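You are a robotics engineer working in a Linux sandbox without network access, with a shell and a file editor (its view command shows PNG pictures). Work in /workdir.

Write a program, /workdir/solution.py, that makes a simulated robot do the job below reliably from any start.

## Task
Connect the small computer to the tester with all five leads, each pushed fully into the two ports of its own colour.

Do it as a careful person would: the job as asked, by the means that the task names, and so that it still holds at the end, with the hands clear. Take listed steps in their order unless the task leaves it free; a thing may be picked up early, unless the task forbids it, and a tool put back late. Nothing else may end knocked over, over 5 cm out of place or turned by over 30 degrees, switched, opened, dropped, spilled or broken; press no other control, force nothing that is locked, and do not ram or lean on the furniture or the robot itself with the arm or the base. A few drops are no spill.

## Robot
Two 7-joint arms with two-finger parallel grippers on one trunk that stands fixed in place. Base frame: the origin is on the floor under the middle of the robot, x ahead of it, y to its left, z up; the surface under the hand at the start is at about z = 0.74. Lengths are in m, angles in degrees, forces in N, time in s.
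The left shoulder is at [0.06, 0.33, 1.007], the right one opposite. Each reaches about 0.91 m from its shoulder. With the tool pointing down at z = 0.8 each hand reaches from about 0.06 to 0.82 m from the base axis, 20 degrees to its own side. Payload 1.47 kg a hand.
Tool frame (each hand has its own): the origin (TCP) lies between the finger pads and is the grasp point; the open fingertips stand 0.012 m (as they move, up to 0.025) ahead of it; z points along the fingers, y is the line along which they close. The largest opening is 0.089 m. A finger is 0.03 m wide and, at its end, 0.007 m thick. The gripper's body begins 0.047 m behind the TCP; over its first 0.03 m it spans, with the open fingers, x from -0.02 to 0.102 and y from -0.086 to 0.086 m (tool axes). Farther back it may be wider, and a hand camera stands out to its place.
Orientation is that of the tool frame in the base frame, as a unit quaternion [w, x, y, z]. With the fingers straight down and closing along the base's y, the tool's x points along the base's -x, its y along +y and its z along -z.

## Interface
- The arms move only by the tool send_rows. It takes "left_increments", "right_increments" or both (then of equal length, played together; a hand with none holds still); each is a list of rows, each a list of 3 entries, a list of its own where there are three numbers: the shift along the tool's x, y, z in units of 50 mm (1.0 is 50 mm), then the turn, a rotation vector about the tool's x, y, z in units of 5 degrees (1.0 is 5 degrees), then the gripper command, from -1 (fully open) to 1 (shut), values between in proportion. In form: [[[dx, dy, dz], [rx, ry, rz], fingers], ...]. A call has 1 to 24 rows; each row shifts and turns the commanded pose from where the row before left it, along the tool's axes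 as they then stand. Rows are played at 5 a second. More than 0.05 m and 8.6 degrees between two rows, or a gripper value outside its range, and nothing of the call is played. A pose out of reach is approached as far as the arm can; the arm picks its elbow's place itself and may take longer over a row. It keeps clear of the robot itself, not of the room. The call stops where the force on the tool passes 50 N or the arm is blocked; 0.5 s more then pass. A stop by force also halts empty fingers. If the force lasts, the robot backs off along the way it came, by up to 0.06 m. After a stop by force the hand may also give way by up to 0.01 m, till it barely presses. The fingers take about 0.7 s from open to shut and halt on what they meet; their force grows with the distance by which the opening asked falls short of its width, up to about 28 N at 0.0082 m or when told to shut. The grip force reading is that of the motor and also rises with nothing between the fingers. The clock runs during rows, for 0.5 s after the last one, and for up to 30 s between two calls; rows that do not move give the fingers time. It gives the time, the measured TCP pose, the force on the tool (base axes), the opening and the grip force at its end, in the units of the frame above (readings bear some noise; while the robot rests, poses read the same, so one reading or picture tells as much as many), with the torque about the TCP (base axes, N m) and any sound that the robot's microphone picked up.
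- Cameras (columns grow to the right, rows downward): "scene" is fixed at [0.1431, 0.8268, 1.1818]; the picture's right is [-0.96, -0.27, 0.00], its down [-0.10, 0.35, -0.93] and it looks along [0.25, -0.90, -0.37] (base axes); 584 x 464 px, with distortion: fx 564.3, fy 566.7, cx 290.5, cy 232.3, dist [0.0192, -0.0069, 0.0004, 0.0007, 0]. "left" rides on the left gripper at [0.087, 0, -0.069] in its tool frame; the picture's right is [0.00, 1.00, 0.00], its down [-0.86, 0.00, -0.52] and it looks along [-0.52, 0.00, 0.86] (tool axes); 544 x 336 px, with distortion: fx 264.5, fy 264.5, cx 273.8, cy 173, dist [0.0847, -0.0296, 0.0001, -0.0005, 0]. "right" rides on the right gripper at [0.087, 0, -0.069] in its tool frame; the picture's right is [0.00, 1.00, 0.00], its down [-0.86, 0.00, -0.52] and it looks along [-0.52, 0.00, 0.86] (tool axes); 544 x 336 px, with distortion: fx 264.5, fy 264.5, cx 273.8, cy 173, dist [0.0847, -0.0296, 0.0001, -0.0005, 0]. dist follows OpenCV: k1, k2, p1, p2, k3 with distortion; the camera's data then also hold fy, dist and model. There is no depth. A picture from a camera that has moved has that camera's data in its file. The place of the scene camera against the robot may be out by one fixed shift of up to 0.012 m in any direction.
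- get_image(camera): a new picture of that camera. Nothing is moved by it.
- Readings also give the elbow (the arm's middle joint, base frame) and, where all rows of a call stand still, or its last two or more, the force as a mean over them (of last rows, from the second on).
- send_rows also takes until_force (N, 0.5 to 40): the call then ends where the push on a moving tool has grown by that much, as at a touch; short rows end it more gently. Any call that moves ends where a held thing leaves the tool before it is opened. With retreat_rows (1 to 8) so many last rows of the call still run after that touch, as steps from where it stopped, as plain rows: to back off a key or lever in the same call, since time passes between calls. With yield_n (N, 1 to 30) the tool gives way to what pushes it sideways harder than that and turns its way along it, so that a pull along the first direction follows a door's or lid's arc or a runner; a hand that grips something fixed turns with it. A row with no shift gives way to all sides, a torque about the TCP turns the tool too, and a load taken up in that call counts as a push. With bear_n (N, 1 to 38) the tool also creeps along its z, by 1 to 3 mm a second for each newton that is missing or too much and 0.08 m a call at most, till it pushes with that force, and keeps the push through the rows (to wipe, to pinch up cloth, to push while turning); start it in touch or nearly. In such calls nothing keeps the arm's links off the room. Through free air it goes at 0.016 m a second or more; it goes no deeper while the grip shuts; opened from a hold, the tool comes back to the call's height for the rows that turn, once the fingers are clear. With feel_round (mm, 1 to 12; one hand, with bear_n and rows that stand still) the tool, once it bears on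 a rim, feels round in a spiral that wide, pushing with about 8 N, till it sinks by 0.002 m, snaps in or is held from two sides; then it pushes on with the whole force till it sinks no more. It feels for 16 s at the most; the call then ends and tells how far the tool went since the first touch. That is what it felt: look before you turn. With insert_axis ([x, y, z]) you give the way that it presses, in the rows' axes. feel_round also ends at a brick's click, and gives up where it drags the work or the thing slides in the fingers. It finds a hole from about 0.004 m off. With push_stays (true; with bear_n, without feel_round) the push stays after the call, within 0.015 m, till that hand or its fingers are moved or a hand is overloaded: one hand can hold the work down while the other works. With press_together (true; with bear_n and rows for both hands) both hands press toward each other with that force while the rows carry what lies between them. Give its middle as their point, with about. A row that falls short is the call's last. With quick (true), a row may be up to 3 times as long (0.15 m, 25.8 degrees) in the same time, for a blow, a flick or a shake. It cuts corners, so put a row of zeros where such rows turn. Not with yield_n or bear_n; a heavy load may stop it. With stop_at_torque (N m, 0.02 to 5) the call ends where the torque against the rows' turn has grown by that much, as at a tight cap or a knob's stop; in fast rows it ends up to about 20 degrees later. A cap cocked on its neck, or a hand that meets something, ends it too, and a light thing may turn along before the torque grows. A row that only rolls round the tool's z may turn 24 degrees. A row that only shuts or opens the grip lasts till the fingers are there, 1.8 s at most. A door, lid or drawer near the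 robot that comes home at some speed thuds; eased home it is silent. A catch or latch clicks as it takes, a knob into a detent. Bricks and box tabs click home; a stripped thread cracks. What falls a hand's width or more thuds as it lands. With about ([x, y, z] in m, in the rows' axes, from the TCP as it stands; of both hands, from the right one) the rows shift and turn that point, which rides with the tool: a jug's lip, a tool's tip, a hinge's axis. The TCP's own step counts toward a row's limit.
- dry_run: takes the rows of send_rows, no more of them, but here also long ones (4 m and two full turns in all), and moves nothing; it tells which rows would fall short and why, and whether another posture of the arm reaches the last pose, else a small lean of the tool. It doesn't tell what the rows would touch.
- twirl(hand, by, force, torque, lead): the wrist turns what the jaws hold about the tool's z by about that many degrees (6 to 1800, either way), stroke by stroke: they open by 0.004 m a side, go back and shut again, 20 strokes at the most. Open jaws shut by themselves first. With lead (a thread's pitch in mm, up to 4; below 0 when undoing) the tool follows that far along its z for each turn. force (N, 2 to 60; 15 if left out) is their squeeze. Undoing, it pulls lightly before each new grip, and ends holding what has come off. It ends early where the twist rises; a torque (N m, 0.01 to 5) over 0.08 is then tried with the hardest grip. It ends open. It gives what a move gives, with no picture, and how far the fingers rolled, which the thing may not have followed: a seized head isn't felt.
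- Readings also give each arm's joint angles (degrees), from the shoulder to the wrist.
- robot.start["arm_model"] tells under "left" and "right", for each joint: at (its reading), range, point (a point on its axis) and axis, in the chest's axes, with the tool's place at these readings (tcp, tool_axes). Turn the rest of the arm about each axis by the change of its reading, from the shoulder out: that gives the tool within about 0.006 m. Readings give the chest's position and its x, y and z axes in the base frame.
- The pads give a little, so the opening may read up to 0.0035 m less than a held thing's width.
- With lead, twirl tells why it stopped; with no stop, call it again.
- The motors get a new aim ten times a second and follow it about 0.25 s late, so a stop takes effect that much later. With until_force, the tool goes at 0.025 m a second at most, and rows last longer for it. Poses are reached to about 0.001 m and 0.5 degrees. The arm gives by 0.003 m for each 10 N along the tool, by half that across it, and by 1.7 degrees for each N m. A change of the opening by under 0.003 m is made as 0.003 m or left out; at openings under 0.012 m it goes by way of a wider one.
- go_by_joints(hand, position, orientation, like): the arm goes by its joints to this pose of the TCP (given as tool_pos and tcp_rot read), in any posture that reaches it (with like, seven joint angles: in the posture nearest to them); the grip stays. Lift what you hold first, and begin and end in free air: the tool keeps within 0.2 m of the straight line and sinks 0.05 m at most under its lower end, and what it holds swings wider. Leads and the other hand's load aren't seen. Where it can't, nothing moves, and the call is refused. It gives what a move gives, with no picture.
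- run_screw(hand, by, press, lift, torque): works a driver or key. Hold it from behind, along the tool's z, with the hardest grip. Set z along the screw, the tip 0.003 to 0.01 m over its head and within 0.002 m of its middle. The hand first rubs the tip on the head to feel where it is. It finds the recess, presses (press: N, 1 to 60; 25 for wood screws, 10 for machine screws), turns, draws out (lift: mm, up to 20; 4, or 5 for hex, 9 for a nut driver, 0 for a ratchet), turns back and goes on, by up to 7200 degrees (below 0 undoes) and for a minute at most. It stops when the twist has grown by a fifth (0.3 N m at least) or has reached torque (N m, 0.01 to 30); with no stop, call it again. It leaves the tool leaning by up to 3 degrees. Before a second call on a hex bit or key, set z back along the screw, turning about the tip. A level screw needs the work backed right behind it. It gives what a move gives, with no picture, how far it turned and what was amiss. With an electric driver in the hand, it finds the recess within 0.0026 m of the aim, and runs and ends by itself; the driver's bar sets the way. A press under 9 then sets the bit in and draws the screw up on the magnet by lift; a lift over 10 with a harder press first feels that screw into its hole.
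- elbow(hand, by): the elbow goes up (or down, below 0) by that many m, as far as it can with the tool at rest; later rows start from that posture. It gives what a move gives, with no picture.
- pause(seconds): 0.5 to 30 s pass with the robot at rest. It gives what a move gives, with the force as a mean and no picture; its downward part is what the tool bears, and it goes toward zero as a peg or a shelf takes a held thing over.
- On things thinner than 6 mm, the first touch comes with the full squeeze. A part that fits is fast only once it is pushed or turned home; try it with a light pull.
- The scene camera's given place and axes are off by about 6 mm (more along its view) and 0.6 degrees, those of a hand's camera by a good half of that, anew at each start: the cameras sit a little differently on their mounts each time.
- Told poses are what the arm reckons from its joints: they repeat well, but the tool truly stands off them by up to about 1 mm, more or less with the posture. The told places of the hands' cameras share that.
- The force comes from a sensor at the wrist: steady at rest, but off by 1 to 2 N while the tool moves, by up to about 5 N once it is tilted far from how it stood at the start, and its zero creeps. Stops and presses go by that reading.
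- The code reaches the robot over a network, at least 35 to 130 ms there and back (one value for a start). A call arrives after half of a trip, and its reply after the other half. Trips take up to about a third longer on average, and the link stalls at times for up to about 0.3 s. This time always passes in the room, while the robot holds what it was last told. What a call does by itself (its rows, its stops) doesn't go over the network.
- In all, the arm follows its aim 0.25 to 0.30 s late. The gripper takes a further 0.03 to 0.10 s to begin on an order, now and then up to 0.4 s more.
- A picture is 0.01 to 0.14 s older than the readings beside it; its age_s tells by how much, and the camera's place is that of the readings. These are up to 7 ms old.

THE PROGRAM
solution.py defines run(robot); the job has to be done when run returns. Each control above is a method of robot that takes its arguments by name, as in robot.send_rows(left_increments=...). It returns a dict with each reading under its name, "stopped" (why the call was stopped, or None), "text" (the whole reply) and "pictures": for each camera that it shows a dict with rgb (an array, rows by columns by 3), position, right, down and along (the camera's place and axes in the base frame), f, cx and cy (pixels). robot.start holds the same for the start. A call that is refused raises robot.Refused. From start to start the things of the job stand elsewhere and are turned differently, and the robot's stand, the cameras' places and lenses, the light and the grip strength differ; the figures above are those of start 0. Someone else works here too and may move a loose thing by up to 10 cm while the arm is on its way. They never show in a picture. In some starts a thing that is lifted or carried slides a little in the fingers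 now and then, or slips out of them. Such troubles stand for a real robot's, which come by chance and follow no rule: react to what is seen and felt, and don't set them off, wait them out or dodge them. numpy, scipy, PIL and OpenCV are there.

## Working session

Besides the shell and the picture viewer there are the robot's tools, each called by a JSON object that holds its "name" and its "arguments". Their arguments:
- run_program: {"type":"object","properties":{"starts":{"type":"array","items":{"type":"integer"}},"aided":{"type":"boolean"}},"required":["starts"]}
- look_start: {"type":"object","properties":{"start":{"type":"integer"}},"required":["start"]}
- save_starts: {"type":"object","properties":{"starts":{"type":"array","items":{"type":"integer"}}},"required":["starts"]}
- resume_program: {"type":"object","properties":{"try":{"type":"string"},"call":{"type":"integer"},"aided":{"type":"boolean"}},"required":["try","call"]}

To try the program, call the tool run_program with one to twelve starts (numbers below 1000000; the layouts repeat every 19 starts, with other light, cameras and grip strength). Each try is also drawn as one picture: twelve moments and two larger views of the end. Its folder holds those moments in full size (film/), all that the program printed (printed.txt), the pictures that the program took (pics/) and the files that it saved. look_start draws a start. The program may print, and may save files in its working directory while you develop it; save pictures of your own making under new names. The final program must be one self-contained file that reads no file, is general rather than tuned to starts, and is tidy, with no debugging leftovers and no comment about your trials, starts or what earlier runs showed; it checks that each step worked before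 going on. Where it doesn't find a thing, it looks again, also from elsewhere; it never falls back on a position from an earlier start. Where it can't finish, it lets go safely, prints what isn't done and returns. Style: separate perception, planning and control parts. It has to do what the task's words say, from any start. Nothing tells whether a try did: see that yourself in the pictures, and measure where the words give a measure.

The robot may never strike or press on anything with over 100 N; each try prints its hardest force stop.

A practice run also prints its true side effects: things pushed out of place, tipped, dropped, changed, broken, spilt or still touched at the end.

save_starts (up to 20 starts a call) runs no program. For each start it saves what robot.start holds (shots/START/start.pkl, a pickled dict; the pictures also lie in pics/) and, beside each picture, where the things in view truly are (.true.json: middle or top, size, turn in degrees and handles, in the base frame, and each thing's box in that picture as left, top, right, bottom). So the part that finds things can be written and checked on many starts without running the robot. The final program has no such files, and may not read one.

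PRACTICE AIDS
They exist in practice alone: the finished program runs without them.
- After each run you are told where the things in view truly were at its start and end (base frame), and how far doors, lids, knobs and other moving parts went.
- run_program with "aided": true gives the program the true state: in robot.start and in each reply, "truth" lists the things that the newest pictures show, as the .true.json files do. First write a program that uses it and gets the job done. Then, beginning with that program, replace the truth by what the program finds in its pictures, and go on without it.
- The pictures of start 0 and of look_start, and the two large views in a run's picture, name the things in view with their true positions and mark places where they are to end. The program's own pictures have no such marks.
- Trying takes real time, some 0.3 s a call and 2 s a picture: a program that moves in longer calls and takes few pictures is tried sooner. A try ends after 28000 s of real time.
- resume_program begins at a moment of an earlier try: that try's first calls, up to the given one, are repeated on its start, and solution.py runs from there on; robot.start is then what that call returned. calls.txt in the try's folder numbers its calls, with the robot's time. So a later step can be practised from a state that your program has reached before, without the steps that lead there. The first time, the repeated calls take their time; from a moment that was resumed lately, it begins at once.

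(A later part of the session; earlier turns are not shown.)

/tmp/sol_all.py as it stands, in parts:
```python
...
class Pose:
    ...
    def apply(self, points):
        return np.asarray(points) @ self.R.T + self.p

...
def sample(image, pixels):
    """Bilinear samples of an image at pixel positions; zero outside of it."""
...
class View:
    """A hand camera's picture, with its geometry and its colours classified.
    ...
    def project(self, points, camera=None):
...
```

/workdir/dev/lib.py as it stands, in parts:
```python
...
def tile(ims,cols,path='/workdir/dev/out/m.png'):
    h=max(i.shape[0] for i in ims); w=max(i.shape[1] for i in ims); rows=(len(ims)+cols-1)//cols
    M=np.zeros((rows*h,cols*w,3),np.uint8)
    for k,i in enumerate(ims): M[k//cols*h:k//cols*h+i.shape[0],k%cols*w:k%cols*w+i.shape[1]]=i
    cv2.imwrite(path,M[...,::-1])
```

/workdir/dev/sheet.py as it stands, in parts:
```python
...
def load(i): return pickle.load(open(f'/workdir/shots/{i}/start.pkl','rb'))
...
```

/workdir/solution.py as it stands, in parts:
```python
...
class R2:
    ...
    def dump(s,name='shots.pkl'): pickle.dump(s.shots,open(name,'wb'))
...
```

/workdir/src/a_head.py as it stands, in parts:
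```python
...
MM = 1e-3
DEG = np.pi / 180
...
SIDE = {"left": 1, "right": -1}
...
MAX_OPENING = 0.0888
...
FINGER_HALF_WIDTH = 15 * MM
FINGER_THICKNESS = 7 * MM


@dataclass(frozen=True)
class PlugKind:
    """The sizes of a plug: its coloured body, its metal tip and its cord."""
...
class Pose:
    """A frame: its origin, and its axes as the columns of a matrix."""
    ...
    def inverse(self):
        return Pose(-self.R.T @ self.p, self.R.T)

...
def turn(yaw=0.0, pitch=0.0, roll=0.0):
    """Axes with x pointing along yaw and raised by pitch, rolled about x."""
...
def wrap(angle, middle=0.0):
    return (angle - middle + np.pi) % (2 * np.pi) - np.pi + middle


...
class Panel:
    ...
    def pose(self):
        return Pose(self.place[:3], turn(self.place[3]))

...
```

```bash
cd /workdir && cat src/c_panel.py src/d_plug.py
```

```text
# ---- Panels ------------------------------------------------------------------

def patch_maps(view):
    """The colour maps for port patches: a white one is told by its surroundings."""
    surround = cv2.erode(cv2.blur(view.light, (3, 3)), np.ones((15, 15), np.uint8))
    white = view.grey * ramp(view.light / (surround + 0.05), 1.15, 1.45) * ramp(view.light, 0.6, 0.8)
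    return {**view.colour, "white": white.astype(np.float32)}


def find_panels(view):
    """Search a picture for rows of five patches, one of each colour, best first."""
    cell, per_pitch = PORT_PITCH / 16, 16
    maps = patch_maps(view)
    stack = np.dstack([maps[colour] for colour in COLOURS])
    xs, ys = np.arange(0.3, 0.9, cell), np.arange(-0.65, 0.65, cell)
    level = grid(xs, ys, [TABLE_Z + PORT_HEIGHT]).reshape(len(xs), len(ys), 3)
    low, high, below, above = (sample(stack, view.project(level + UP * dz * MM))
                               for dz in (-9.5, 9.5, -18, 18))
    on_patch = (low + high) / 2 - 0.5 * (below + above * [1, 1, 1, 1, 0]).astype(np.float32)
    on_patch -= sample(view.mat, view.project(level))[..., None]
    middle = (len(ys) / 2, len(xs) / 2)
    hits = []
    for yaw in np.arange(-30, 31, 2.5):
        to_level = cv2.getRotationMatrix2D(middle, yaw, 1.0)
        turned = np.dstack([cv2.warpAffine(on_patch[..., k], to_level, on_patch.shape[1::-1],
                                           flags=cv2.INTER_LINEAR | cv2.WARP_INVERSE_MAP)
                            for k in range(len(COLOURS))])
        gaps = np.maximum(np.roll(turned, per_pitch // 2, 1), np.roll(turned, -per_pitch // 2, 1))
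        patch = cv2.blur(turned, (11, 1)) - 0.5 * np.maximum(gaps, 0)
        best = patch.max(axis=-1)
        total = sum(np.roll(best, -slot * per_pitch, 1) for slot in range(-2, 3))
        peaks = (total > 2.0) & (total == cv2.dilate(total, np.ones((9, 9), np.uint8)))
        for row, column in np.argwhere(peaks):
            table = patch[row, (column + per_pitch * np.arange(-2, 3)) % len(ys)]
            slots, picks = linear_sum_assignment(-table)
            shares = table[slots, picks]
            if shares.min() > 0.12 and shares.mean() > 0.45:
                y, x = to_level @ [column, row, 1.0] * cell + [ys[0], xs[0]]
                hits.append((shares.sum(), np.array([x, y, level[0, 0, 2], yaw * DEG]), picks))
    panels = []
    for _, place, picks in sorted(hits, key=lambda hit: -hit[0]):
        if all(np.linalg.norm(place[:2] - other.place[:2]) > 0.2 for other in panels):
            panel = Panel(place, tuple(COLOURS[k] for k in picks), TESTER_HEIGHT)
            panels.append(replace(panel, height=case_height(view, panel)))
    return panels


def case_height(view, panel):
    """The computer's case is black and low, the tester's grey and tall."""
    gaps = grid([0.0], (np.arange(4) - 1.5) * PORT_PITCH, np.linspace(-0.01, 0.01, 5))
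    strip = grid([0.0], np.linspace(-0.1, 0.1, 20), [-0.021])
    light = np.median(sample(view.light, view.project(panel.pose.apply(np.r_[gaps, strip]))))
    return COMPUTER_HEIGHT if light < 0.42 else TESTER_HEIGHT


def patch_outline():
    """Points round the five patches, with their outward directions and slots."""
    rows = [(slot, ny + t * abs(nz), nz + t * abs(ny), ny, nz)
            for slot in range(5) for ny, nz in ((1, 0), (-1, 0), (0, 1), (0, -1))
            for t in np.linspace(-0.8, 0.8, 7)]
    slot, y, z, ny, nz = np.array(rows).T
    points = np.c_[0 * y, (slot - 2) * PORT_PITCH + y * PATCH_WIDTH / 2, z * PATCH_HEIGHT / 2]
    return points, np.c_[0 * y, ny, nz], slot.astype(int)


def measure_patch_edges(view, maps, panel, camera, reach):
    """Patch edges found near their expected places: model points, pixels, normals."""
    points, outward, slots = patch_outline()
    pixels = view.project(panel.pose.apply(points), camera)
    along = view.project(panel.pose.apply(points + MM * outward[:, [0, 2, 1]]), camera) - pixels
    across = view.project(panel.pose.apply(points + MM * outward), camera) - pixels
    normals = along[:, ::-1] * [1, -1] / (np.linalg.norm(along, axis=1, keepdims=True) + 1e-9)
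    normals *= np.sign((normals * across).sum(axis=1, keepdims=True))
    offsets, good = np.zeros(len(points)), np.zeros(len(points), bool)
    for slot, colour in enumerate(panel.colours):
        own = slots == slot
        offsets[own], good[own] = find_edges(view, maps[colour], pixels[own], normals[own], reach)
    return points[good], (pixels + offsets[:, None] * normals)[good], normals[good]


def fit_panel(views, panel, mount, calibrate=False):
    """Refine a panel's place on its patches' edges; with calibrate, the mount too.

    Returns the place, the mount and the number of edge points that agree.
    """
    maps = [patch_maps(view) for view in views]
    start = np.r_[panel.place, mount, 0.0]
    free = np.arange(11) if calibrate else np.array([0, 1, 3, 10])
    expected = np.r_[panel.place[:2], TABLE_Z + PORT_HEIGHT, panel.place[3], np.zeros(7)]
    spread = np.r_[0.1, 0.1, 4 * MM, 1.0, [12 * MM] * 3, [1.5 * DEG] * 3, 1.0]

    def complete(values):
        full = start.copy()
        full[free] = values
        return full

    def misfit(values, edges):
        full = complete(values)
        pose = Pose(full[:3], turn(full[3]))
        return np.concatenate([
            ((view.project(pose.apply(points), view.mounted(full[4:10])) - pixels) * normals).sum(1)
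            + full[10] for view, (points, pixels, normals) in zip(views, edges)])

    values = start[free]
    for reach in (10, 7, 4, 2.5, 2.5):
        full = complete(values)
        trial = replace(panel, place=full[:4])
        edges = [measure_patch_edges(view, view_maps, trial, view.mounted(full[4:10]), reach)
                 for view, view_maps in zip(views, maps)]
        values = least_squares(
            lambda v: np.r_[misfit(v, edges), ((complete(v) - expected) / spread)[free]],
            values, loss="cauchy", f_scale=reach / 6, x_scale=spread[free], max_nfev=12).x
    full = complete(values)
    return full[:4], full[4:10], int((abs(misfit(values, edges)) < 0.6).sum())


# ---- Plugs -------------------------------------------------------------------

def section(x, width, height, is_round):
    """The corners of a plug's cross-section at x."""
    if is_round:
        angles = np.arange(20) * np.pi / 10
        y, z = np.cos(angles) * width / 2, np.sin(angles) * height / 2
    else:
        bevel = min(0.8 * MM, height / 12)
        y = np.outer([1, -1, 1, -1], [width / 2, width / 2 - bevel]).ravel()
        z = np.outer([1, 1, -1, -1], [height / 2 - bevel, height / 2]).ravel()
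    return np.c_[np.full(len(y), x), y, z]


def plug_parts(kind):
    """The corners of the convex parts of a plug, in its frame."""
    def piece(is_round, *sections):
        return np.vstack([section(x, width, height, is_round) for x, width, height in sections])

    edge, back, boot_end = 0.6 * MM, -BODY_LENGTH, -BODY_LENGTH - BOOT_LENGTH
    full, bevelled = (kind.width, kind.height), (kind.width - 2 * edge, kind.height - 2 * edge)
    tip = (kind.tip_width, kind.tip_height)
    return {
        "body": piece(kind.is_round, (0.0, *bevelled), (-edge, *full),
                      (back + edge, *full), (back, *bevelled)),
        "boot": piece(True, (back, 7.6 * MM, 7.6 * MM), (boot_end, 5.2 * MM, 5.2 * MM)),
        "cord": piece(True, (boot_end, kind.cord, kind.cord),
                      (boot_end - 7 * MM, kind.cord + 3 * MM, kind.cord + 3 * MM)),
        "tip": piece(kind.is_round, (0.0, *tip), (kind.tip_length - MM, *tip),
                     (kind.tip_length, tip[0] - 1.5 * MM, tip[1] - 1.5 * MM)),
    }


PARTS = {colour: plug_parts(kind) for colour, kind in KINDS.items()}


def paint(shape, *outlines):
    """A mask of the convex hulls of sets of pixel positions."""
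    mask = np.zeros(shape, np.uint8)
    for pixels in outlines:
        hull = cv2.convexHull(np.round(np.asarray(pixels) * 16).astype(np.int32))
        cv2.fillConvexPoly(mask, hull, 1, cv2.LINE_8, 4)
    return mask


def grow(mask, pixels):
    size = 2 * int(round(pixels)) + 1
    return cv2.dilate(mask, cv2.getStructuringElement(cv2.MORPH_ELLIPSE, (size, size)))


def box_corners(low, high):
    return grid(*zip(low, high))


def fixed_things_mask(view, panels):
    """Where the picture shows the devices or the plugs seated in them."""
    outlines = []
    for panel in panels:
        outlines.append(panel.pose.apply(box_corners(*panel.case())))
        for colour in panel.seated:
            parts = PARTS[colour]
            outlines.append(panel.port(colour).apply(np.r_[parts["body"], parts["boot"]]))
    ahead = [points for points in outlines
             if ((points - view.camera.p) @ view.camera.R[:, 2]).min() > 0.01]
    return grow(paint(view.shape, *(straight_hull(view, points) for points in ahead)), 2)


def straight_hull(view, points):
    """Pixels of the points and of places between them, for hulls that leave the picture."""
    if len(points) > 8:
        return view.project(points)
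    shares = np.linspace(0, 1, 9)[:, None, None, None]
    between = (points[:, None] * shares + points[None] * (1 - shares)).reshape(-1, 3)
    return view.project(between)


def window(image, corner, size):
    """A square cut from an image, zero where it leaves the image."""
    shift = np.float32([[1, 0, -corner[0]], [0, 1, -corner[1]]])
    return cv2.warpAffine(image, shift, (size, size), flags=cv2.INTER_NEAREST)


def match_plug(view, colour, poses, reach, ignore=None):
    """Slide the outline of a plug in each pose over the picture by up to reach pixels.

    The body and the boot have to show the plug's colour (or another lead that
    lies across them) and the ring round them must not. Returns the best score
    (about 1 for a clear plug), its pose and its shift in pixels.
    """
    own = view.colour[colour] if ignore is None else view.colour[colour] * (1 - ignore)
    others = sum(view.colour[other] for other in COLOURS if other != colour)
    if ignore is not None:
        others = others * (1 - ignore)
    middle = Plug(colour, poses[0]).middle
    scale = view.pixels_per_metre(middle)
    half = int(min(40 * MM * scale, 110))
    corner = np.round(view.project(middle)).astype(int) - half
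    size = 2 * half + 1
    own, others = (window(image.astype(np.float32), corner - reach, size + 2 * reach)
                   for image in (own, others))
    covered = np.minimum(own + 0.6 * others, 1.0)
    best = (-np.inf, poses[0], np.zeros(2))
    for pose in poses:
        body, boot, cord, tip = (
            paint((size, size), view.project(pose.apply(PARTS[colour][name])) - corner)
            for name in ("body", "boot", "cord", "tip"))
        whole = body | boot | (tip if colour == "white" else 0)
        ring = grow(whole, max(3.5 * MM * scale, 3)) & ~grow(whole | cord, 1) & 1
        front = ring & grow(tip, 3 * MM * scale)
        inner = cv2.erode(body, np.ones((2, 2), np.uint8))
        stalk = (boot | cord) & ~body & 1

        def mean(mask):
            return mask.astype(np.float32) / max(int(mask.sum()), 1)

        score = (cv2.matchTemplate(covered, 0.8 * mean(inner) + 0.3 * mean(stalk), cv2.TM_CCORR)
                 - cv2.matchTemplate(own, mean(ring) + 0.4 * mean(front), cv2.TM_CCORR))
        _, top, _, place = cv2.minMaxLoc(score)
        if top > best[0]:
            best = (top, pose, np.array(place, float) - reach)
    return best


def outline_points(view, colour, pose, part, hidden_by):
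    """Points along a part's outline: in the plug's frame, as pixels, and their normals."""
    corners = PARTS[colour][part]
    pixels = view.project(pose.apply(corners))
    hull = cv2.convexHull(pixels.astype(np.float32), returnPoints=False).ravel()
    ends = np.r_[hull, hull[0]]
    sides = np.diff(pixels[ends], axis=0)
    lengths = np.linalg.norm(sides, axis=1) + 1e-9
    walked = np.r_[0, np.cumsum(lengths)]
    stops = np.arange(0.5, walked[-1], 1.3)
    side = np.searchsorted(walked, stops) - 1
    share = ((stops - walked[side]) / lengths[side])[:, None]
    points = corners[ends[side]] * (1 - share) + corners[ends[side + 1]] * share
    places = pixels[ends[side]] + sides[side] * share
    normals = sides[side, ::-1] * [1, -1] / lengths[side, None]
    normals *= np.sign(((places - pixels.mean(axis=0)) * normals).sum(axis=1, keepdims=True))
    keep = np.ones(len(points), bool)
    for name in hidden_by:
        cover = cv2.convexHull(view.project(pose.apply(PARTS[colour][name])).astype(np.float32))
        keep &= np.array([cv2.pointPolygonTest(cover, tuple(place), True) < -1.0
                          for place in places])
    return points[keep], places[keep], normals[keep]


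def displaced(pose, change):
    """A plug's pose after a shift and a turn about its middle, both in its own axes."""
    pivot = np.array([-BODY_LENGTH / 2, 0.0, 0.0])
    spin = turn(change[5], change[4], change[3])
    return pose @ Pose(pivot - spin @ pivot + change[:3], spin)


def fit_plug(view, colour, expected, spread, start=None, in_hand=False):
    """Refine a plug's pose on the edges of its outline.

    spread tells how far the plug may be off the expected pose, in the order of
    `displaced`. Returns that change and the share of the outline that agrees.
    """
    own = view.colour[colour]
    metal = (1 - view.mat) * view.grey
    if colour == "white":
        own = metal if in_hand else own
    parts = [("body", ("boot", "cord") + (("tip",) if in_hand or colour == "white" else ()), own),
             ("boot", ("body", "cord"), own)]
    if in_hand:
        parts.append(("tip", ("body",), metal))
    change = np.zeros(6) if start is None else np.array(start, float)
    agreeing = 0.0
    for reach in (4, 3, 2, 2):
        pose, edges, tried = displaced(expected, change), [], 0
        for part, hidden_by, inside in parts:
            points, pixels, normals = outline_points(view, colour, pose, part, hidden_by)
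            if in_hand and part == "body":
                free = abs(points[:, 1]) < KINDS[colour].width / 2 - 1.2 * MM
                points, pixels, normals = points[free], pixels[free], normals[free]
            if len(points):
                offsets, good = find_edges(view, inside.astype(np.float32), pixels, normals, reach)
                edges.append(np.c_[points, pixels + offsets[:, None] * normals, normals][good])
                tried += len(points)
        edges = np.vstack(edges) if edges else np.zeros((0, 7))
        if len(edges) < 8:
            return change, 0.0

        def misfit(values):
            pixels = view.project(displaced(expected, values).apply(edges[:, :3]))
            return ((pixels - edges[:, 3:5]) * edges[:, 5:]).sum(axis=1)

        soft = reach / 4

        def cost(values):
            errors = misfit(values)
            return np.r_[np.sign(errors) * soft * np.sqrt(np.log1p((errors / soft) ** 2)),
                         values / spread]

        change = least_squares(cost, change, x_scale=spread, max_nfev=10).x
        agreeing = (abs(misfit(change)) < 1.0).sum() / tried
    return change, agreeing


def lying_pose(middle, yaw):
    return Pose(np.asarray(middle, float), turn(yaw)).advanced(x=BODY_LENGTH / 2)


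def locate_on_mat(view, colour, middle, yaws, reach, ignore):
    """The plug that lies on the mat near a point, at about one of the given yaws."""
    score, pose, shift = match_plug(view, colour, [lying_pose(middle, yaw) for yaw in yaws],
                                    reach, ignore)
    middle = view.on_plane(view.project(middle) + shift, middle[2])[0]
    pose = lying_pose(middle, pose.heading)
    if score > 0.5:
        spread = np.array([4 * MM, 4 * MM, 0.05 * MM, 0.1 * DEG, 0.1 * DEG, 10 * DEG])
        change, agreeing = fit_plug(view, colour, pose, spread)
        if agreeing > 0.25:
            pose = displaced(pose, change)
    return Plug(colour, lying_pose(Plug(colour, pose).middle, pose.heading), score)


def find_plugs(view, panels, colours):
    """All loose plugs of the given colours that a picture shows, best first."""
    ignore = fixed_things_mask(view, panels)
    table_z = np.mean([panel.table_z for panel in panels])
    scale = view.pixels_per_metre(view.on_plane(view.centre, table_z)[0])
    plugs = []
    for colour in colours:
        kind, own = KINDS[colour], view.colour[colour] * (1 - ignore)
        thick = cv2.GaussianBlur(own.astype(np.float32), (0, 0), 0.33 * kind.width * scale)
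        wide = cv2.GaussianBlur(own.astype(np.float32), (0, 0), 25 * MM * scale)
        peaks = (thick > 0.52) & (wide < 0.45) & (thick == cv2.dilate(thick, np.ones((11, 11))))
        spots = np.argwhere(peaks)[np.argsort(-thick[peaks])][:8, ::-1]
        found = []
        for middle in view.on_plane(spots, table_z + kind.height / 2) if len(spots) else []:
            if np.linalg.norm(middle - view.camera.p) > 0.6 or any(
                    np.linalg.norm(middle - plug.middle) < 18 * MM for plug in found):
                continue
            plug = locate_on_mat(view, colour, middle, np.arange(0, 360, 10) * DEG,
                                 int(11 * MM * scale), ignore)
            ends = view.project(plug.pose.apply([[0.0, 0, 0], [-BODY_LENGTH - BOOT_LENGTH, 0, 0]]))
            if plug.score > 0.62 and view.contains(ends, 3).all():
                found.append(plug)
        plugs += found
    return sorted(plugs, key=lambda plug: -plug.score)
```

```bash
cd /workdir && cat dev/lib.py dev/base.py dev/t2.py dev/mont.py; cat dev/e5.py
```

```text
import glob, pickle, json, time, sys
src=''.join(open(f).read() for f in sorted(glob.glob('/workdir/src/*.py')))
open('/tmp/sol_all.py','w').write(src)
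sys.path.insert(0,'/tmp')
from sol_all import *
np.set_printoptions(precision=2,suppress=True,linewidth=170)
def start(i): return pickle.load(open(f'/workdir/shots/{i}/start.pkl','rb'))
def truth(i):
    th={}
    for f in glob.glob(f'/workdir/shots/{i}/pics/*.true.json'):
        for t in json.load(open(f))['things']: th[(t['name'],tuple(t['centre']))]=t
    return list(th.values())
def tile(ims,cols,path='/workdir/dev/out/m.png'):
    h=max(i.shape[0] for i in ims); w=max(i.shape[1] for i in ims); rows=(len(ims)+cols-1)//cols
    M=np.zeros((rows*h,cols*w,3),np.uint8)
    for k,i in enumerate(ims): M[k//cols*h:k//cols*h+i.shape[0],k%cols*w:k%cols*w+i.shape[1]]=i
    cv2.imwrite(path,M[...,::-1])
import numpy as np, pickle, time
from scipy.spatial.transform import Rotation as Rot
def quat2R(q): return Rot.from_quat([q[1],q[2],q[3],q[0]]).as_matrix()
DOWN=np.array([[-1.,0,0],[0,1,0],[0,0,-1]])
def toolR(yaw,tilt,roll=0):
    return Rot.from_euler('z',yaw,degrees=True).as_matrix()@Rot.from_euler('x',roll,degrees=True).as_matrix()@Rot.from_euler('y',-tilt,degrees=True).as_matrix()@DOWN
class R2:
    def __init__(s,robot):
        s.r=robot; s.last=robot.start; s.grip={'left':-1,'right':-1}; s.shots=[]
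    def pose(s,h): return np.array(s.last[h+'_tool_pos']),quat2R(s.last[h+'_tcp_rot'])
    def rows(s,h,p,R,n,g,p0=None,R0=None):
        if p0 is None: p0,R0=s.pose(h)
        rv=Rot.from_matrix(R0.T@R).as_rotvec()
        rows=[]
        for i in range(n):
            Ri=R0@Rot.from_rotvec(rv*i/n).as_matrix()
            rows.append([list(map(float,Ri.T@(p-p0)/n/0.05)),list(map(float,np.degrees(rv)/n/5)),float(g)])
        return rows
    def need(s,h,p,R,step=0.04,ang=7):
        p0,R0=s.pose(h)
        return int(max(1,np.ceil(np.linalg.norm(p-p0)/step),np.ceil(np.degrees(Rot.from_matrix(R0.T@R).magnitude())/ang)))
    def move(s,step=0.04,still=1,opts={},**t):
        t={h:(np.array(v[0],float),v[1]) for h,v in t.items()}
        n=max(s.need(h,*v,step=step) for h,v in t.items())
        rows={h:s.rows(h,*v,n,s.grip[h])+[[[0,0,0],[0,0,0],float(s.grip[h])]]*still for h,v in t.items()}
        for i in range(0,n+still,24):
            s.last=s.r.send_rows(**{h+'_increments':r[i:i+24] for h,r in rows.items()},**opts)
            if s.last['stopped']: print('stopped',s.last['stopped']); break
        for h,v in t.items():
            p,R=s.pose(h); print(h,'t',s.last['time_s'],'err mm',np.round((p-v[0])*1000,1),'deg',np.round(np.degrees(Rot.from_matrix(R@v[1].T).as_rotvec()),2),'F',s.last[h+'_force'],s.last[h+'_joint angles'])
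        return s.last
    def fingers(s,h,w,n=1):
        s.grip[h]=float(np.clip(1-2*w/0.0888,-1,1))
        s.last=s.r.send_rows(**{h+'_increments':[[[0,0,0],[0,0,0],s.grip[h]]]*n})
        print(h,'width',s.last[h+'_width'],s.last[h+'_grasp_force'],'t',s.last['time_s'])
    def snap(s,c,tag=''):
        r=s.r.get_image(camera=c); r['tag']=tag; r['cam']=c; s.shots.append(r); return r
    def dump(s,name='shots.pkl'): pickle.dump(s.shots,open(name,'wb'))
from lib import *
ims=[]
for i in range(19):
    s=start(i); T=truth(i); out=[]
    for h in ('left','right'):
        v=View(s['pictures'][h],np.zeros(6)); ps=[]
        for hh in ('left','right'):
            vv=View(s['pictures'][hh],np.zeros(6))
            for p in find_panels(vv):
                if all(p.colours!=q.colours for q in ps): p.place=fit_panel([vv],p,np.zeros(6))[0]; ps.append(p)
        t=time.time(); pl=find_plugs(v,ps,COLOURS); t=time.time()-t
        tr=[x for x in json.load(open(f'/workdir/shots/{i}/pics/000_{h}.true.json'))['things'] if 'plug' in x['name']]
        seen=set()
        for p in pl:
            c=p.pose.apply([(p.kind.tip_length-BODY_LENGTH)/2,0,0])
            cand=[(np.linalg.norm(c[:2]-x['centre'][:2]),k) for k,x in enumerate(tr) if x['name'].startswith(p.colour)]
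            d,k=min(cand) if cand else (1,0)
            dy=wrap(p.pose.heading-(tr[k]['yaw']+90)*DEG)/DEG
            if d>0.015: out.append(f'FALSE {h[0]} {p.colour} {p.score:.2f} {c[:2]}')
            else:
                seen.add(k)
                if abs(dy)>6 or p.score<0.72: out.append(f'weak {h[0]} {p.colour} {p.score:.2f} dyaw {dy:.0f}')
        for k,x in enumerate(tr):
            if k not in seen and 'box' in x and x['box'][0]>0 and x['box'][1]>0 and x['box'][2]<543: out.append(f"MISS {h[0]} {x['name'][:5]} {x['box']}")
    print(i,'%.2f'%t,len(pl),out)
import sys, cv2, numpy as np
# usage: mont.py out cols scale files...
out,cols,sc=sys.argv[1],int(sys.argv[2]),float(sys.argv[3])
ims=[]
for f in sys.argv[4:]:
    crop=None
    if '@' in f: f,c=f.split('@'); crop=list(map(int,c.split(',')))
    im=cv2.imread(f)
    if crop: im=im[crop[1]:crop[3],crop[0]:crop[2]]
    im=cv2.resize(im,None,fx=sc,fy=sc,interpolation=cv2.INTER_CUBIC if sc>1 else cv2.INTER_AREA)
    cv2.putText(im,f.split('/')[-1][:-4],(3,14),0,0.5,(0,255,255),1); ims.append(im)
h=max(i.shape[0] for i in ims); w=max(i.shape[1] for i in ims)
rows=(len(ims)+cols-1)//cols
M=np.zeros((rows*h,cols*w,3),np.uint8)
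for k,i in enumerate(ims): M[k//cols*h:k//cols*h+i.shape[0],k%cols*w:k%cols*w+i.shape[1]]=i
cv2.imwrite(out,M)
def run(robot):
    b=R2(robot)
    import io, contextlib
    def mv(**k):
        with contextlib.redirect_stdout(io.StringIO()): r=b.move(**k)
        if r['stopped']: print('STOP',r['stopped'])
        return r
    def show(r,h,tag,P,n):
        tip=np.array(r[h+'_tool_pos'])+quat2R(r[h+'_tcp_rot'])@tipoff-P
        print(tag,'t',r['time_s'],'tip',np.round(tip*1000,1),'F',r[h+'_force'],'w',r[h+'_width'],r['stopped'],[l for l in r['text'].split('\n') if not l.startswith(('left','right','chest','time','stopped'))])
    def plugs(r,name): print([(t['centre'],t['yaw'],t['tilt']) for t in r['truth'] if t['name'].startswith(name) and 'plug' in t['name'] and t['centre'][2]>.76])
    tilt=10
    for h,name,c,yaw,w,port,L,tl in (('left','green',(0.447,0.252,0.745),90,0.011,-1,0.042,0.014),('right','red',(0.365,-0.21,0.746),-92,0.012,2,0.038,0.010),('right','blue',(0.317,-0.374,0.745),-92,0.020,1,0.037,0.009),('left','white',(0.241,0.131,0.7445),104,0.016,-2,0.037,0.009)):
        d=np.array([np.cos(np.radians(yaw)),np.sin(np.radians(yaw)),0]); R=toolR(yaw,tilt); c=np.array(c)
        p=c+d*(L/2-tl-0.0245); p[2]=0.7688
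        mv(**{h:(p+[0,0,0.12],R)}); b.fingers(h,w+0.008)
        mv(**{h:(p+[0,0,0.04],R)},still=2)
        mv(**{h:(p,R)},step=0.01,still=2)
        b.fingers(h,0); b.snap(h)
        pm,Rm=b.pose(h); tipoff=Rm.T@(c+d*L/2-pm); tipoff[1]=0
        mv(**{h:(p+[0,0,0.07],R)},step=0.02)
        pyaw,P=(2.37,np.array([0.4768,0.0667,0.7798])) if h=='left' else (1.93,np.array([0.4828,-0.2208,0.7797]))
        py=np.radians(pyaw); n=np.array([np.cos(py),np.sin(py),0]); u=np.array([-n[1],n[0],0]); P=P+u*0.043*port; R=toolR(pyaw,tilt)
        mv(**{h:(P-n*0.04-R@tipoff+[0,0,0.03],R)},step=0.02)
        mv(**{h:(P-n*0.03-R@tipoff,R)},step=0.02,still=2); plugs(b.snap(h),name)
        for dy,dz,pitch,feel in ((0,0,0,0),(1.2,0,0,0),(0,2,0,0),(0,2,0,4),(2.5,-1.5,0,4),(0,0,7,4)):
            R=toolR(pyaw,tilt+pitch); T=P-n*0.003+u*dy/1000+[0,0,dz/1000]-R@tipoff
            mv(**{h:(T-n*0.004,R)},step=0.01,still=1); mv(**{h:(T,R)},step=0.01,still=2); show(b.last,h,f'--{name} {dy,dz,pitch,feel}',P,n)
            o=dict(bear_n=25,insert_axis=list(map(float,R.T@n)))
            if feel: o['feel_round']=feel
            try: b.last=robot.send_rows(**{h+'_increments':[[[0,0,0],[0,0,0],1]]*(4 if feel else 15)},**o)
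            except robot.Refused as e: print('refused',e); continue
            show(b.last,h,'  pushed',P,n)
            if pitch: plugs(b.snap(h),name); break
            p,Rn=b.pose(h); mv(**{h:(p-n*0.03,Rn)},step=0.003,still=1); show(b.last,h,'  pulled',P,n)
        b.fingers(h,w+0.008); p,R=b.pose(h); mv(**{h:(p-n*0.02+[0,0,0.05],R)},step=0.02); plugs(b.snap(h),name)
        mv(**{h:([0.35,0.25 if h=='left' else -0.3,0.95],toolR(0,0))})
    b.snap('scene'); b.dump()
```

View /workdir/start0/pics/000_scene.png

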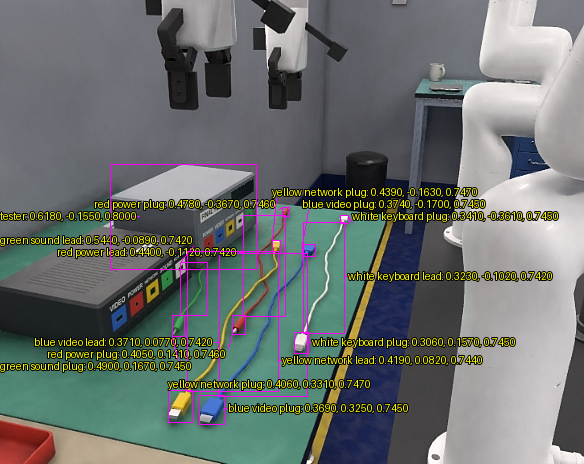

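```bash
cd /workdir && ls runs/006_start11 runs/006_start11/pics runs/004_start11/pics && python dev/mont.py dev/out/m.png 3 1 $(ls runs/006_start11/pics/*.png | head -9) && cat shots/0/pics/000_scene.true.json | head -c 2500
```

```text
runs/004_start11/pics:
000_left.json
000_left.png
000_right.json
000_right.png
000_scene.json
000_scene.png
002_left.json
002_left.png
003_right.json
003_right.png
005_left.json
005_left.png
006_right.json
006_right.png
011_left.json
011_left.png
014_left.json
014_left.png
016_left.json
016_left.png
018_left.json
018_left.png
022_left.json
022_left.png
024_left.json
024_left.png
047_left.json
047_left.png
050_left.json
050_left.png
053_left.json
053_left.png
054_scene.json
054_scene.png

runs/006_start11:
calls.txt
film
film.png
pics
printed.txt
shots.pkl
solution.py

runs/006_start11/pics:
000_left.json
000_left.png
000_right.json
000_right.png
000_scene.json
000_scene.png
007_left.json
007_left.png
012_left.json
012_left.png
045_left.json
045_left.png
048_left.json
048_left.png
057_right.json
057_right.png
062_right.json
062_right.png
092_right.json
092_right.png
095_right.json
095_right.png
103_right.json
103_right.png
107_right.json
107_right.png
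136_right.json
136_right.png
139_right.json
139_right.png
146_left.json
146_left.png
151_left.json
151_left.png
178_left.json
178_left.png
181_left.json
181_left.png
183_scene.json
183_scene.png
{"time_s": 0.0, "things": [{"name": "white keyboard lead", "centre": [0.323, -0.102, 0.742], "corners": [[0.307, 0.133, 0.745], [0.339, -0.336, 0.745], [0.339, -0.336, 0.745], [0.307, 0.133, 0.745]], "top_z": 0.745, "box": [303, 222, 344, 333]}, {"name": "white keyboard plug", "centre": [0.306, 0.157, 0.745], "size": [0.016, 0.009, 0.037], "yaw": 4.0, "tilt": 90, "foot_top_z": [0.74, 0.749], "box": [294, 332, 308, 353]}, {"name": "white keyboard plug", "centre": [0.341, -0.361, 0.745], "size": [0.016, 0.009, 0.037], "yaw": -176.0, "tilt": 90, "foot_top_z": [0.74, 0.749], "box": [340, 215, 348, 223]}, {"name": "blue video lead", "centre": [0.371, 0.077, 0.742], "corners": [[0.37, 0.3, 0.745], [0.374, -0.146, 0.745], [0.374, -0.146, 0.745], [0.37, 0.3, 0.745]], "top_z": 0.745, "box": [219, 253, 307, 396]}, {"name": "blue video plug", "centre": [0.369, 0.325, 0.745], "size": [0.02, 0.01, 0.037], "yaw": 1.0, "tilt": 90, "foot_top_z": [0.74, 0.75], "box": [199, 395, 224, 424]}, {"name": "blue video plug", "centre": [0.374, -0.17, 0.745], "size": [0.02, 0.01, 0.037], "yaw": -180.0, "tilt": 90, "foot_top_z": [0.74, 0.75], "box": [302, 244, 315, 256]}, {"name": "red power lead", "centre": [0.44, -0.112, 0.742], "corners": [[0.406, 0.116, 0.746], [0.475, -0.342, 0.746], [0.475, -0.342, 0.746], [0.406, 0.116, 0.746]], "top_z": 0.746, "box": [243, 215, 285, 316]}, {"name": "red power plug", "centre": [0.405, 0.141, 0.746], "size": [0.012, 0.012, 0.038], "yaw": 1.0, "tilt": 90, "foot_top_z": [0.74, 0.752], "box": [232, 315, 245, 334]}, {"name": "red power plug", "centre": [0.478, -0.367, 0.746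], "size": [0.012, 0.012, 0.038], "yaw": -173.0, "tilt": 90, "foot_top_z": [0.74, 0.752], "box": [282, 207, 289, 216]}, {"name": "yellow network lead", "centre": [0.419, 0.082, 0.744], "corners": [[0.408, 0.304, 0.747], [0.433, -0.137, 0.747], [0.433, -0.137, 0.747], [0.408, 0.304, 0.747]], "top_z": 0.747, "box": [187, 251, 278, 391]}, {"name": "yellow network plug", "centre": [0.406, 0.331, 0.747], "size": [0.014, 0.013, 0.041], "yaw": 4.0, "tilt": 90, "foot_top_z": [0.74, 0.753], "box": [168, 390, 192, 422]}, {"name": "yellow network plug", "centre": [0.439, -0.163, 0.747], "size": [0.014, 0.013, 0.041], "yaw": -166.0, "tilt": 90, "foot_top_z": [0.74, 0.753], "box": [272, 240, 280, 253]}, {"name": "green sound lead", "centre": [0.544, -0.089, 0.742], "corners": [[0.496, 0.141, 0.745], [0.594, -0.319, 0.745], [0.594, -0.319, 0.745], [0.496, 0.141, 0.745]], "top_z": 0.745, "box":
```

View /workdir/dev/out/m.png

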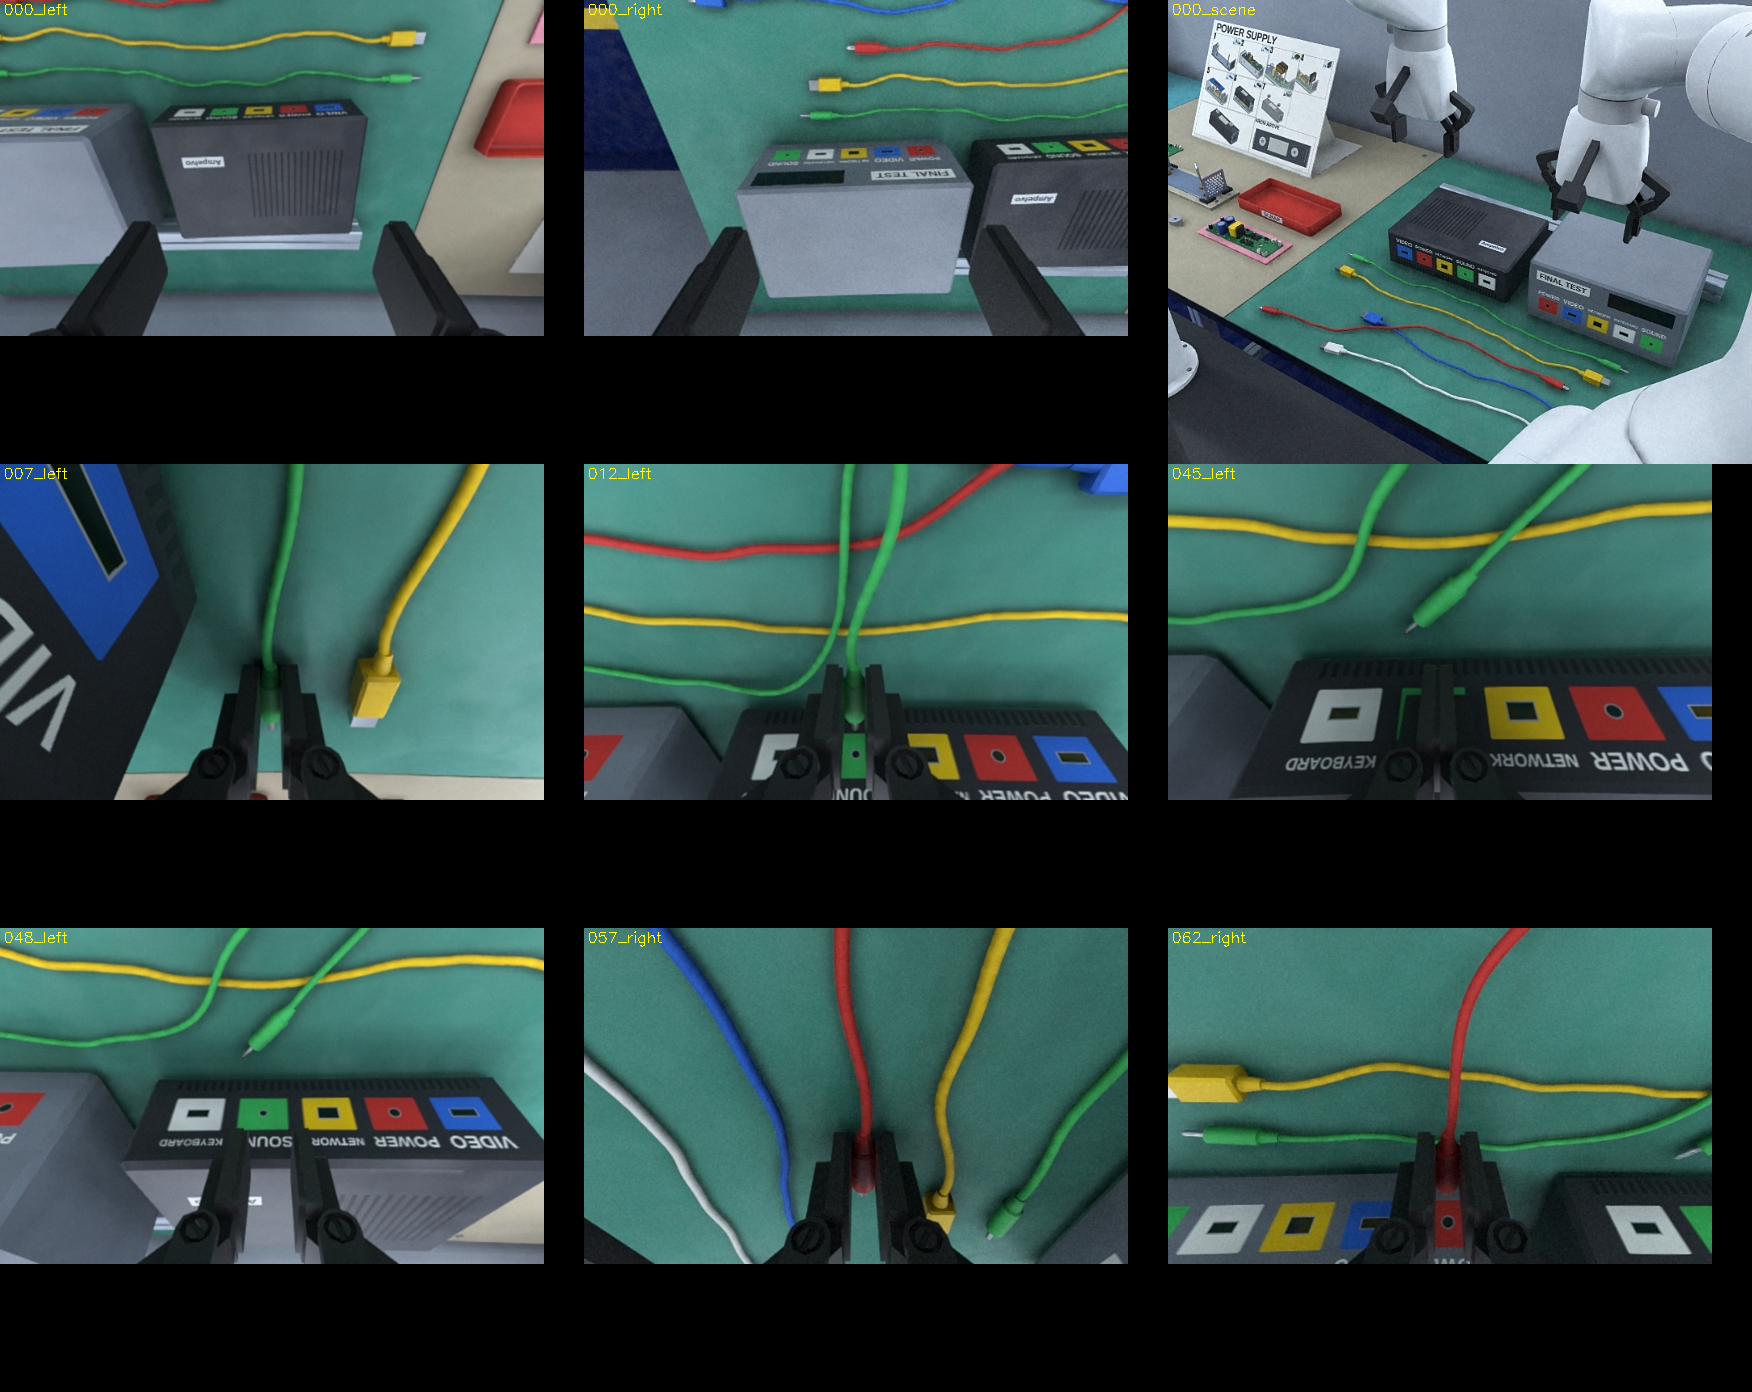

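```bash
cd /workdir && cat > src/g_arm.py <<'EOF'
# ==============================================================================
# Control
# ==============================================================================

class Setback(Exception):
    """A step did not work out; the job goes on from a safe posture."""


class Arm:
    """One arm with its gripper and its camera."""

    def __init__(self, robot, hand):
        self.robot, self.hand, self.side = robot, hand, SIDE[hand]
        self.mount = np.zeros(6)
        self.opening = MAX_OPENING
        self.sounds = []
        self._read(robot.start)
        self.home_joints = self.joints
        self.aim = self.pose

    def _read(self, reply):
        w, x, y, z = reply[f"{self.hand}_tcp_rot"]
        self.pose = Pose(np.array(reply[f"{self.hand}_tool_pos"], float),
                         Rotation.from_quat([x, y, z, w]).as_matrix())
        self.force = np.array(reply[f"{self.hand}_force"], float)
        self.width = reply[f"{self.hand}_width"]
        self.joints = list(reply[f"{self.hand}_joint angles"])
        self.sounds += [line for line in reply["text"].splitlines() if line.startswith("heard")]

    def _send(self, poses, **options):
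        """Play one row for each pose. Returns why the call was stopped, if it was."""
        fingers = float(np.clip(1 - 2 * self.opening / MAX_OPENING, -1, 1))
        rows = []
        for before, after in zip([self.aim] + poses, poses):
            step = before.inverse() @ after
            spin = Rotation.from_matrix(step.R).as_rotvec()
            rows.append([(step.p / 0.05).tolist(), (spin / (5 * DEG)).tolist(), fingers])
        reply = self.robot.send_rows(**{f"{self.hand}_increments": rows}, **options)
        self._read(reply)
        self.aim = self.pose if reply["stopped"] or "bear_n" in options else poses[-1]
        return reply["stopped"]

    def _between(self, start, end, step):
        """Poses from start to end; the yaw goes the way round that the wrist allows."""
        first, last = (wrap(pose.heading, self.side * WRIST_MIDDLE) for pose in (start, end))
        upright = turn(-first) @ start.R
        bend = Rotation.from_matrix(upright.T @ turn(-last) @ end.R).as_rotvec()
        angle = abs(last - first) + np.linalg.norm(bend)
        count = int(np.ceil(max(np.linalg.norm(end.p - start.p) / step, angle / (8.4 * DEG), 1)))
        return [Pose(start.p + share * (end.p - start.p),
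                     turn(first + share * (last - first)) @ upright
                     @ Rotation.from_rotvec(share * bend).as_matrix())
                for share in np.arange(1, count + 1) / count]

    def travel(self, *waypoints, step=45 * MM, settle=1, **options):
        """Pass through the waypoints. Returns why the arm stopped early, if it did."""
        poses = []
        for start, end in zip((self.aim,) + waypoints, waypoints):
            poses += self._between(start, end, step)
        poses += poses[-1:] * settle
        for first in range(0, len(poses), 24):
            stopped = self._send(poses[first:first + 24], **options)
            if stopped:
                return stopped
        return None

    def move(self, *waypoints, **options):
        """Like travel, for a way that has to be free."""
        stopped = self.travel(*waypoints, **options)
        miss = np.linalg.norm(self.pose.p - self.aim.p)
        if stopped or miss > 6 * MM:
            self.aim = self.pose
            raise Setback(f"the {self.hand} arm fell short ({stopped or 'out of reach'})")

    def set_opening(self, opening):
        self.opening = opening
        self._send([self.aim])

    def look(self):
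        return View(self.robot.get_image(camera=self.hand)["pictures"][self.hand], self.mount)


EOF
python - <<'EOF'
import re
p='/workdir/src/a_head.py'
s=open(p).read()
s=s.replace('''FINGER_THICKNESS = 7 * MM
''','''FINGER_THICKNESS = 7 * MM
CAMERA_IN_TOOL = np.array([0.087, 0.0, -0.069])
CAMERA_TILT = 31 * DEG
WRIST_MIDDLE = 100 * DEG
''')
open(p,'w').write(s)
EOF
cat > dev/harness.py <<'EOF'

# ---- dev harness ----
import pickle, time as _time, traceback
np.set_printoptions(precision=2,suppress=True,linewidth=170)
class Recorder:
    def __init__(s,robot):
        s._r=robot; s.start=robot.start; s.Refused=robot.Refused; s.log=[]; s.n=0; s.last=robot.start; s.tag=''
    def __getattr__(s,name):
        f=getattr(s._r,name)
        def call(**k):
            r=f(**k); s.n+=1
            if name=='get_image':
                s.log.append(dict(n=s.n,cam=k['camera'],tag=s.tag,picture=r['pictures'][k['camera']],truth=r.get('truth'),
                    readings={a:b for a,b in s.last.items() if a not in('pictures','truth','arm_model')}))
            else: s.last=r
            return r
        return call
REC=None
_run=run
def run(robot):
    global REC
    REC=Recorder(robot)
    try: _run(REC)
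    except Exception: traceback.print_exc(); print(traceback.format_exc())
    finally: pickle.dump(REC.log,open('log.pkl','wb'))
EOF
cat > dev/build.sh <<'EOF'
#!/bin/bash
# build.sh [extra files]: solution = src + extras + harness
cd /workdir; cat src/*.py "$@" dev/harness.py > solution.py; python -c "import ast;ast.parse(open('/workdir/solution.py').read())"
EOF
chmod +x dev/build.sh
cat > dev/e6.py <<'EOF'
def run(robot):
    a=Arm(robot,'left'); c=robot.start['pictures']['scene']
    pos,right,down,along=(np.array(c[k],float) for k in ('position','right','down','along'))
    print(pos,right,down,along)
    def orth(M): u,_,v=np.linalg.svd(M); return u@v
    p=pos+0.42*along+0.07*down
    R1=orth(np.c_[np.cross(right,down),right,down])
    for R,ws in ((R1,(0.0888,0.04,0.02,0.0)),(R1@turn(np.pi/2),(0.02,))):
        print(Pose(p,R).heading/DEG)
        a.move(Pose(p,R),settle=2)
        for w in ws:
            a.set_opening(w); a.move(a.aim); robot.tag=f'w{w}'; robot.get_image(camera='scene'); print(a.width)
EOF
dev/build.sh dev/e6.py; python -c "
import pickle
s=pickle.load(open('/workdir/shots/0/start.pkl','rb')); print(s.keys()); print(s['text'][:300])"
```

```text
dict_keys(['stopped', 'text', 'time_s', 'left_tool_pos', 'left_tcp_rot', 'left_force', 'left_torque', 'left_width', 'left_grasp_force', 'left_joint angles', 'left_elbow', 'right_tool_pos', 'right_tcp_rot', 'right_force', 'right_torque', 'right_width', 'right_grasp_force', 'right_joint angles', 'right_elbow', 'chest position', 'chest axes', 'pictures', 'arm_model'])
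time_s: 0.0
left_tool_pos: [0.4172, 0.2011, 1.0903]
left_tcp_rot: [0.0, -0.001, 1.0, 0.001]
left_force: [0.0, 0.0, 0.0]
left_torque: [0.0, 0.0, 0.0]
left_width: 0.0888
left_grasp_force: 0.0
left_joint angles: [37.7, -19.7, -14.5, 115.8, -4.9, 83.4, -155.4]
left_elbow: [0.028, 0.3708, 1.3]
right_tool
```

{"name": "run_program", "arguments": {"starts": [0]}}

```text
start 0: the program ran to its end; ended at 19 s after 17 calls; force stops 0; side effects: none; picture: runs/007_start0/film.png
truly, at the start (base frame, m): white keyboard lead middle [0.323, -0.102, 0.742]; white keyboard plug middle [0.306, 0.157, 0.745], turned 4.0 degrees; white keyboard plug middle [0.341, -0.361, 0.745], turned -176.0 degrees; blue video lead middle [0.371, 0.077, 0.742]; blue video plug middle [0.369, 0.325, 0.745], turned 1.0 degrees; blue video plug middle [0.374, -0.17, 0.745], turned -180.0 degrees; red power lead middle [0.44, -0.112, 0.742]; red power plug middle [0.405, 0.141, 0.746], turned 1.0 degrees; red power plug middle [0.478, -0.367, 0.746], turned -173.0 degrees; yellow network lead middle [0.419, 0.082, 0.744]; yellow network plug middle [0.406, 0.331, 0.747], turned 4.0 degrees; yellow network plug middle [0.439, -0.163, 0.747], turned -166.0 degrees; green sound lead middle [0.544, -0.089, 0.742]; green sound plug middle [0.49, 0.167, 0.745], turned 12.0 degrees; green sound plug middle [0.6, -0.345, 0.745], turned -168.0 degrees; tester middle [0.618, -0.155, 0.8], turned -96.0 degrees
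truly, at the end (base frame, m): white keyboard lead middle [0.323, -0.102, 0.742]; white keyboard plug middle [0.306, 0.157, 0.745], turned 4.0 degrees; white keyboard plug middle [0.341, -0.361, 0.745], turned -176.0 degrees; blue video lead middle [0.371, 0.077, 0.742]; blue video plug middle [0.369, 0.325, 0.745], turned 1.0 degrees; blue video plug middle [0.374, -0.17, 0.745], turned -180.0 degrees; red power lead middle [0.44, -0.112, 0.742]; red power plug middle [0.405, 0.141, 0.746], turned 1.0 degrees; red power plug middle [0.478, -0.367, 0.746], turned -173.0 degrees; yellow network lead middle [0.419, 0.082, 0.744]; yellow network plug middle [0.406, 0.331, 0.747], turned 4.0 degrees; yellow network plug middle [0.439, -0.163, 0.747], turned -166.0 degrees; green sound lead middle [0.544, -0.089, 0.742]; green sound plug middle [0.49, 0.167, 0.745], turned 12.0 degrees; green sound plug middle [0.6, -0.345, 0.745], turned -168.0 degrees; new board middle [0.425, 0.535, 0.759], turned -90.0 degrees
[0.14 0.83 1.18] [-0.96 -0.27  0.  ] [-0.1   0.35 -0.93] [ 0.25 -0.9  -0.37]
105.70593155283188
0.0888
0.0397
0.0197
0.0
15.705363065505066
0.02
```

```bash
cd /workdir/dev && cat > g5.py <<'EOF'
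from lib import *
L=pickle.load(open('/workdir/runs/007_start0/log.pkl','rb'))
ims=[]
for k,e in enumerate(L):
    v=View(e['picture'],np.zeros(6)); r=e['readings']; w,x,y,z=r['left_tcp_rot']
    P=Pose(np.array(r['left_tool_pos']),Rotation.from_quat([x,y,z,w]).as_matrix())
    us=np.arange(-120,120,0.4)*MM; zs=np.arange(-190,50,0.4)*MM
    U,Z=np.meshgrid(us,zs)
    pts=np.stack([0*U,U,Z],-1) if k<4 else np.stack([U,0*U,Z],-1)
    im=sample(np.asarray(e['picture']['rgb'],np.float32),v.project(P.apply(pts)))
    im=(255*(im/255)**0.7).astype(np.uint8).copy()
    for u in range(-120,120,20): cv2.line(im,(int((u+120)/.4),0),(int((u+120)/.4),600),(255,255,0) if u else (255,0,0),1); cv2.putText(im,str(u),(int((u+120)/.4),595),0,.4,(255,0,255))
    for zz in range(-180,50,20): cv2.line(im,(0,int((zz+190)/.4)),(600,int((zz+190)/.4)),(255,255,0) if zz else (255,0,0),1); cv2.putText(im,str(zz),(0,int((zz+190)/.4)),0,.4,(255,0,255))
    ims.append(im)
tile(ims,3)
EOF
python g5.py
```

```text
(no output)
```

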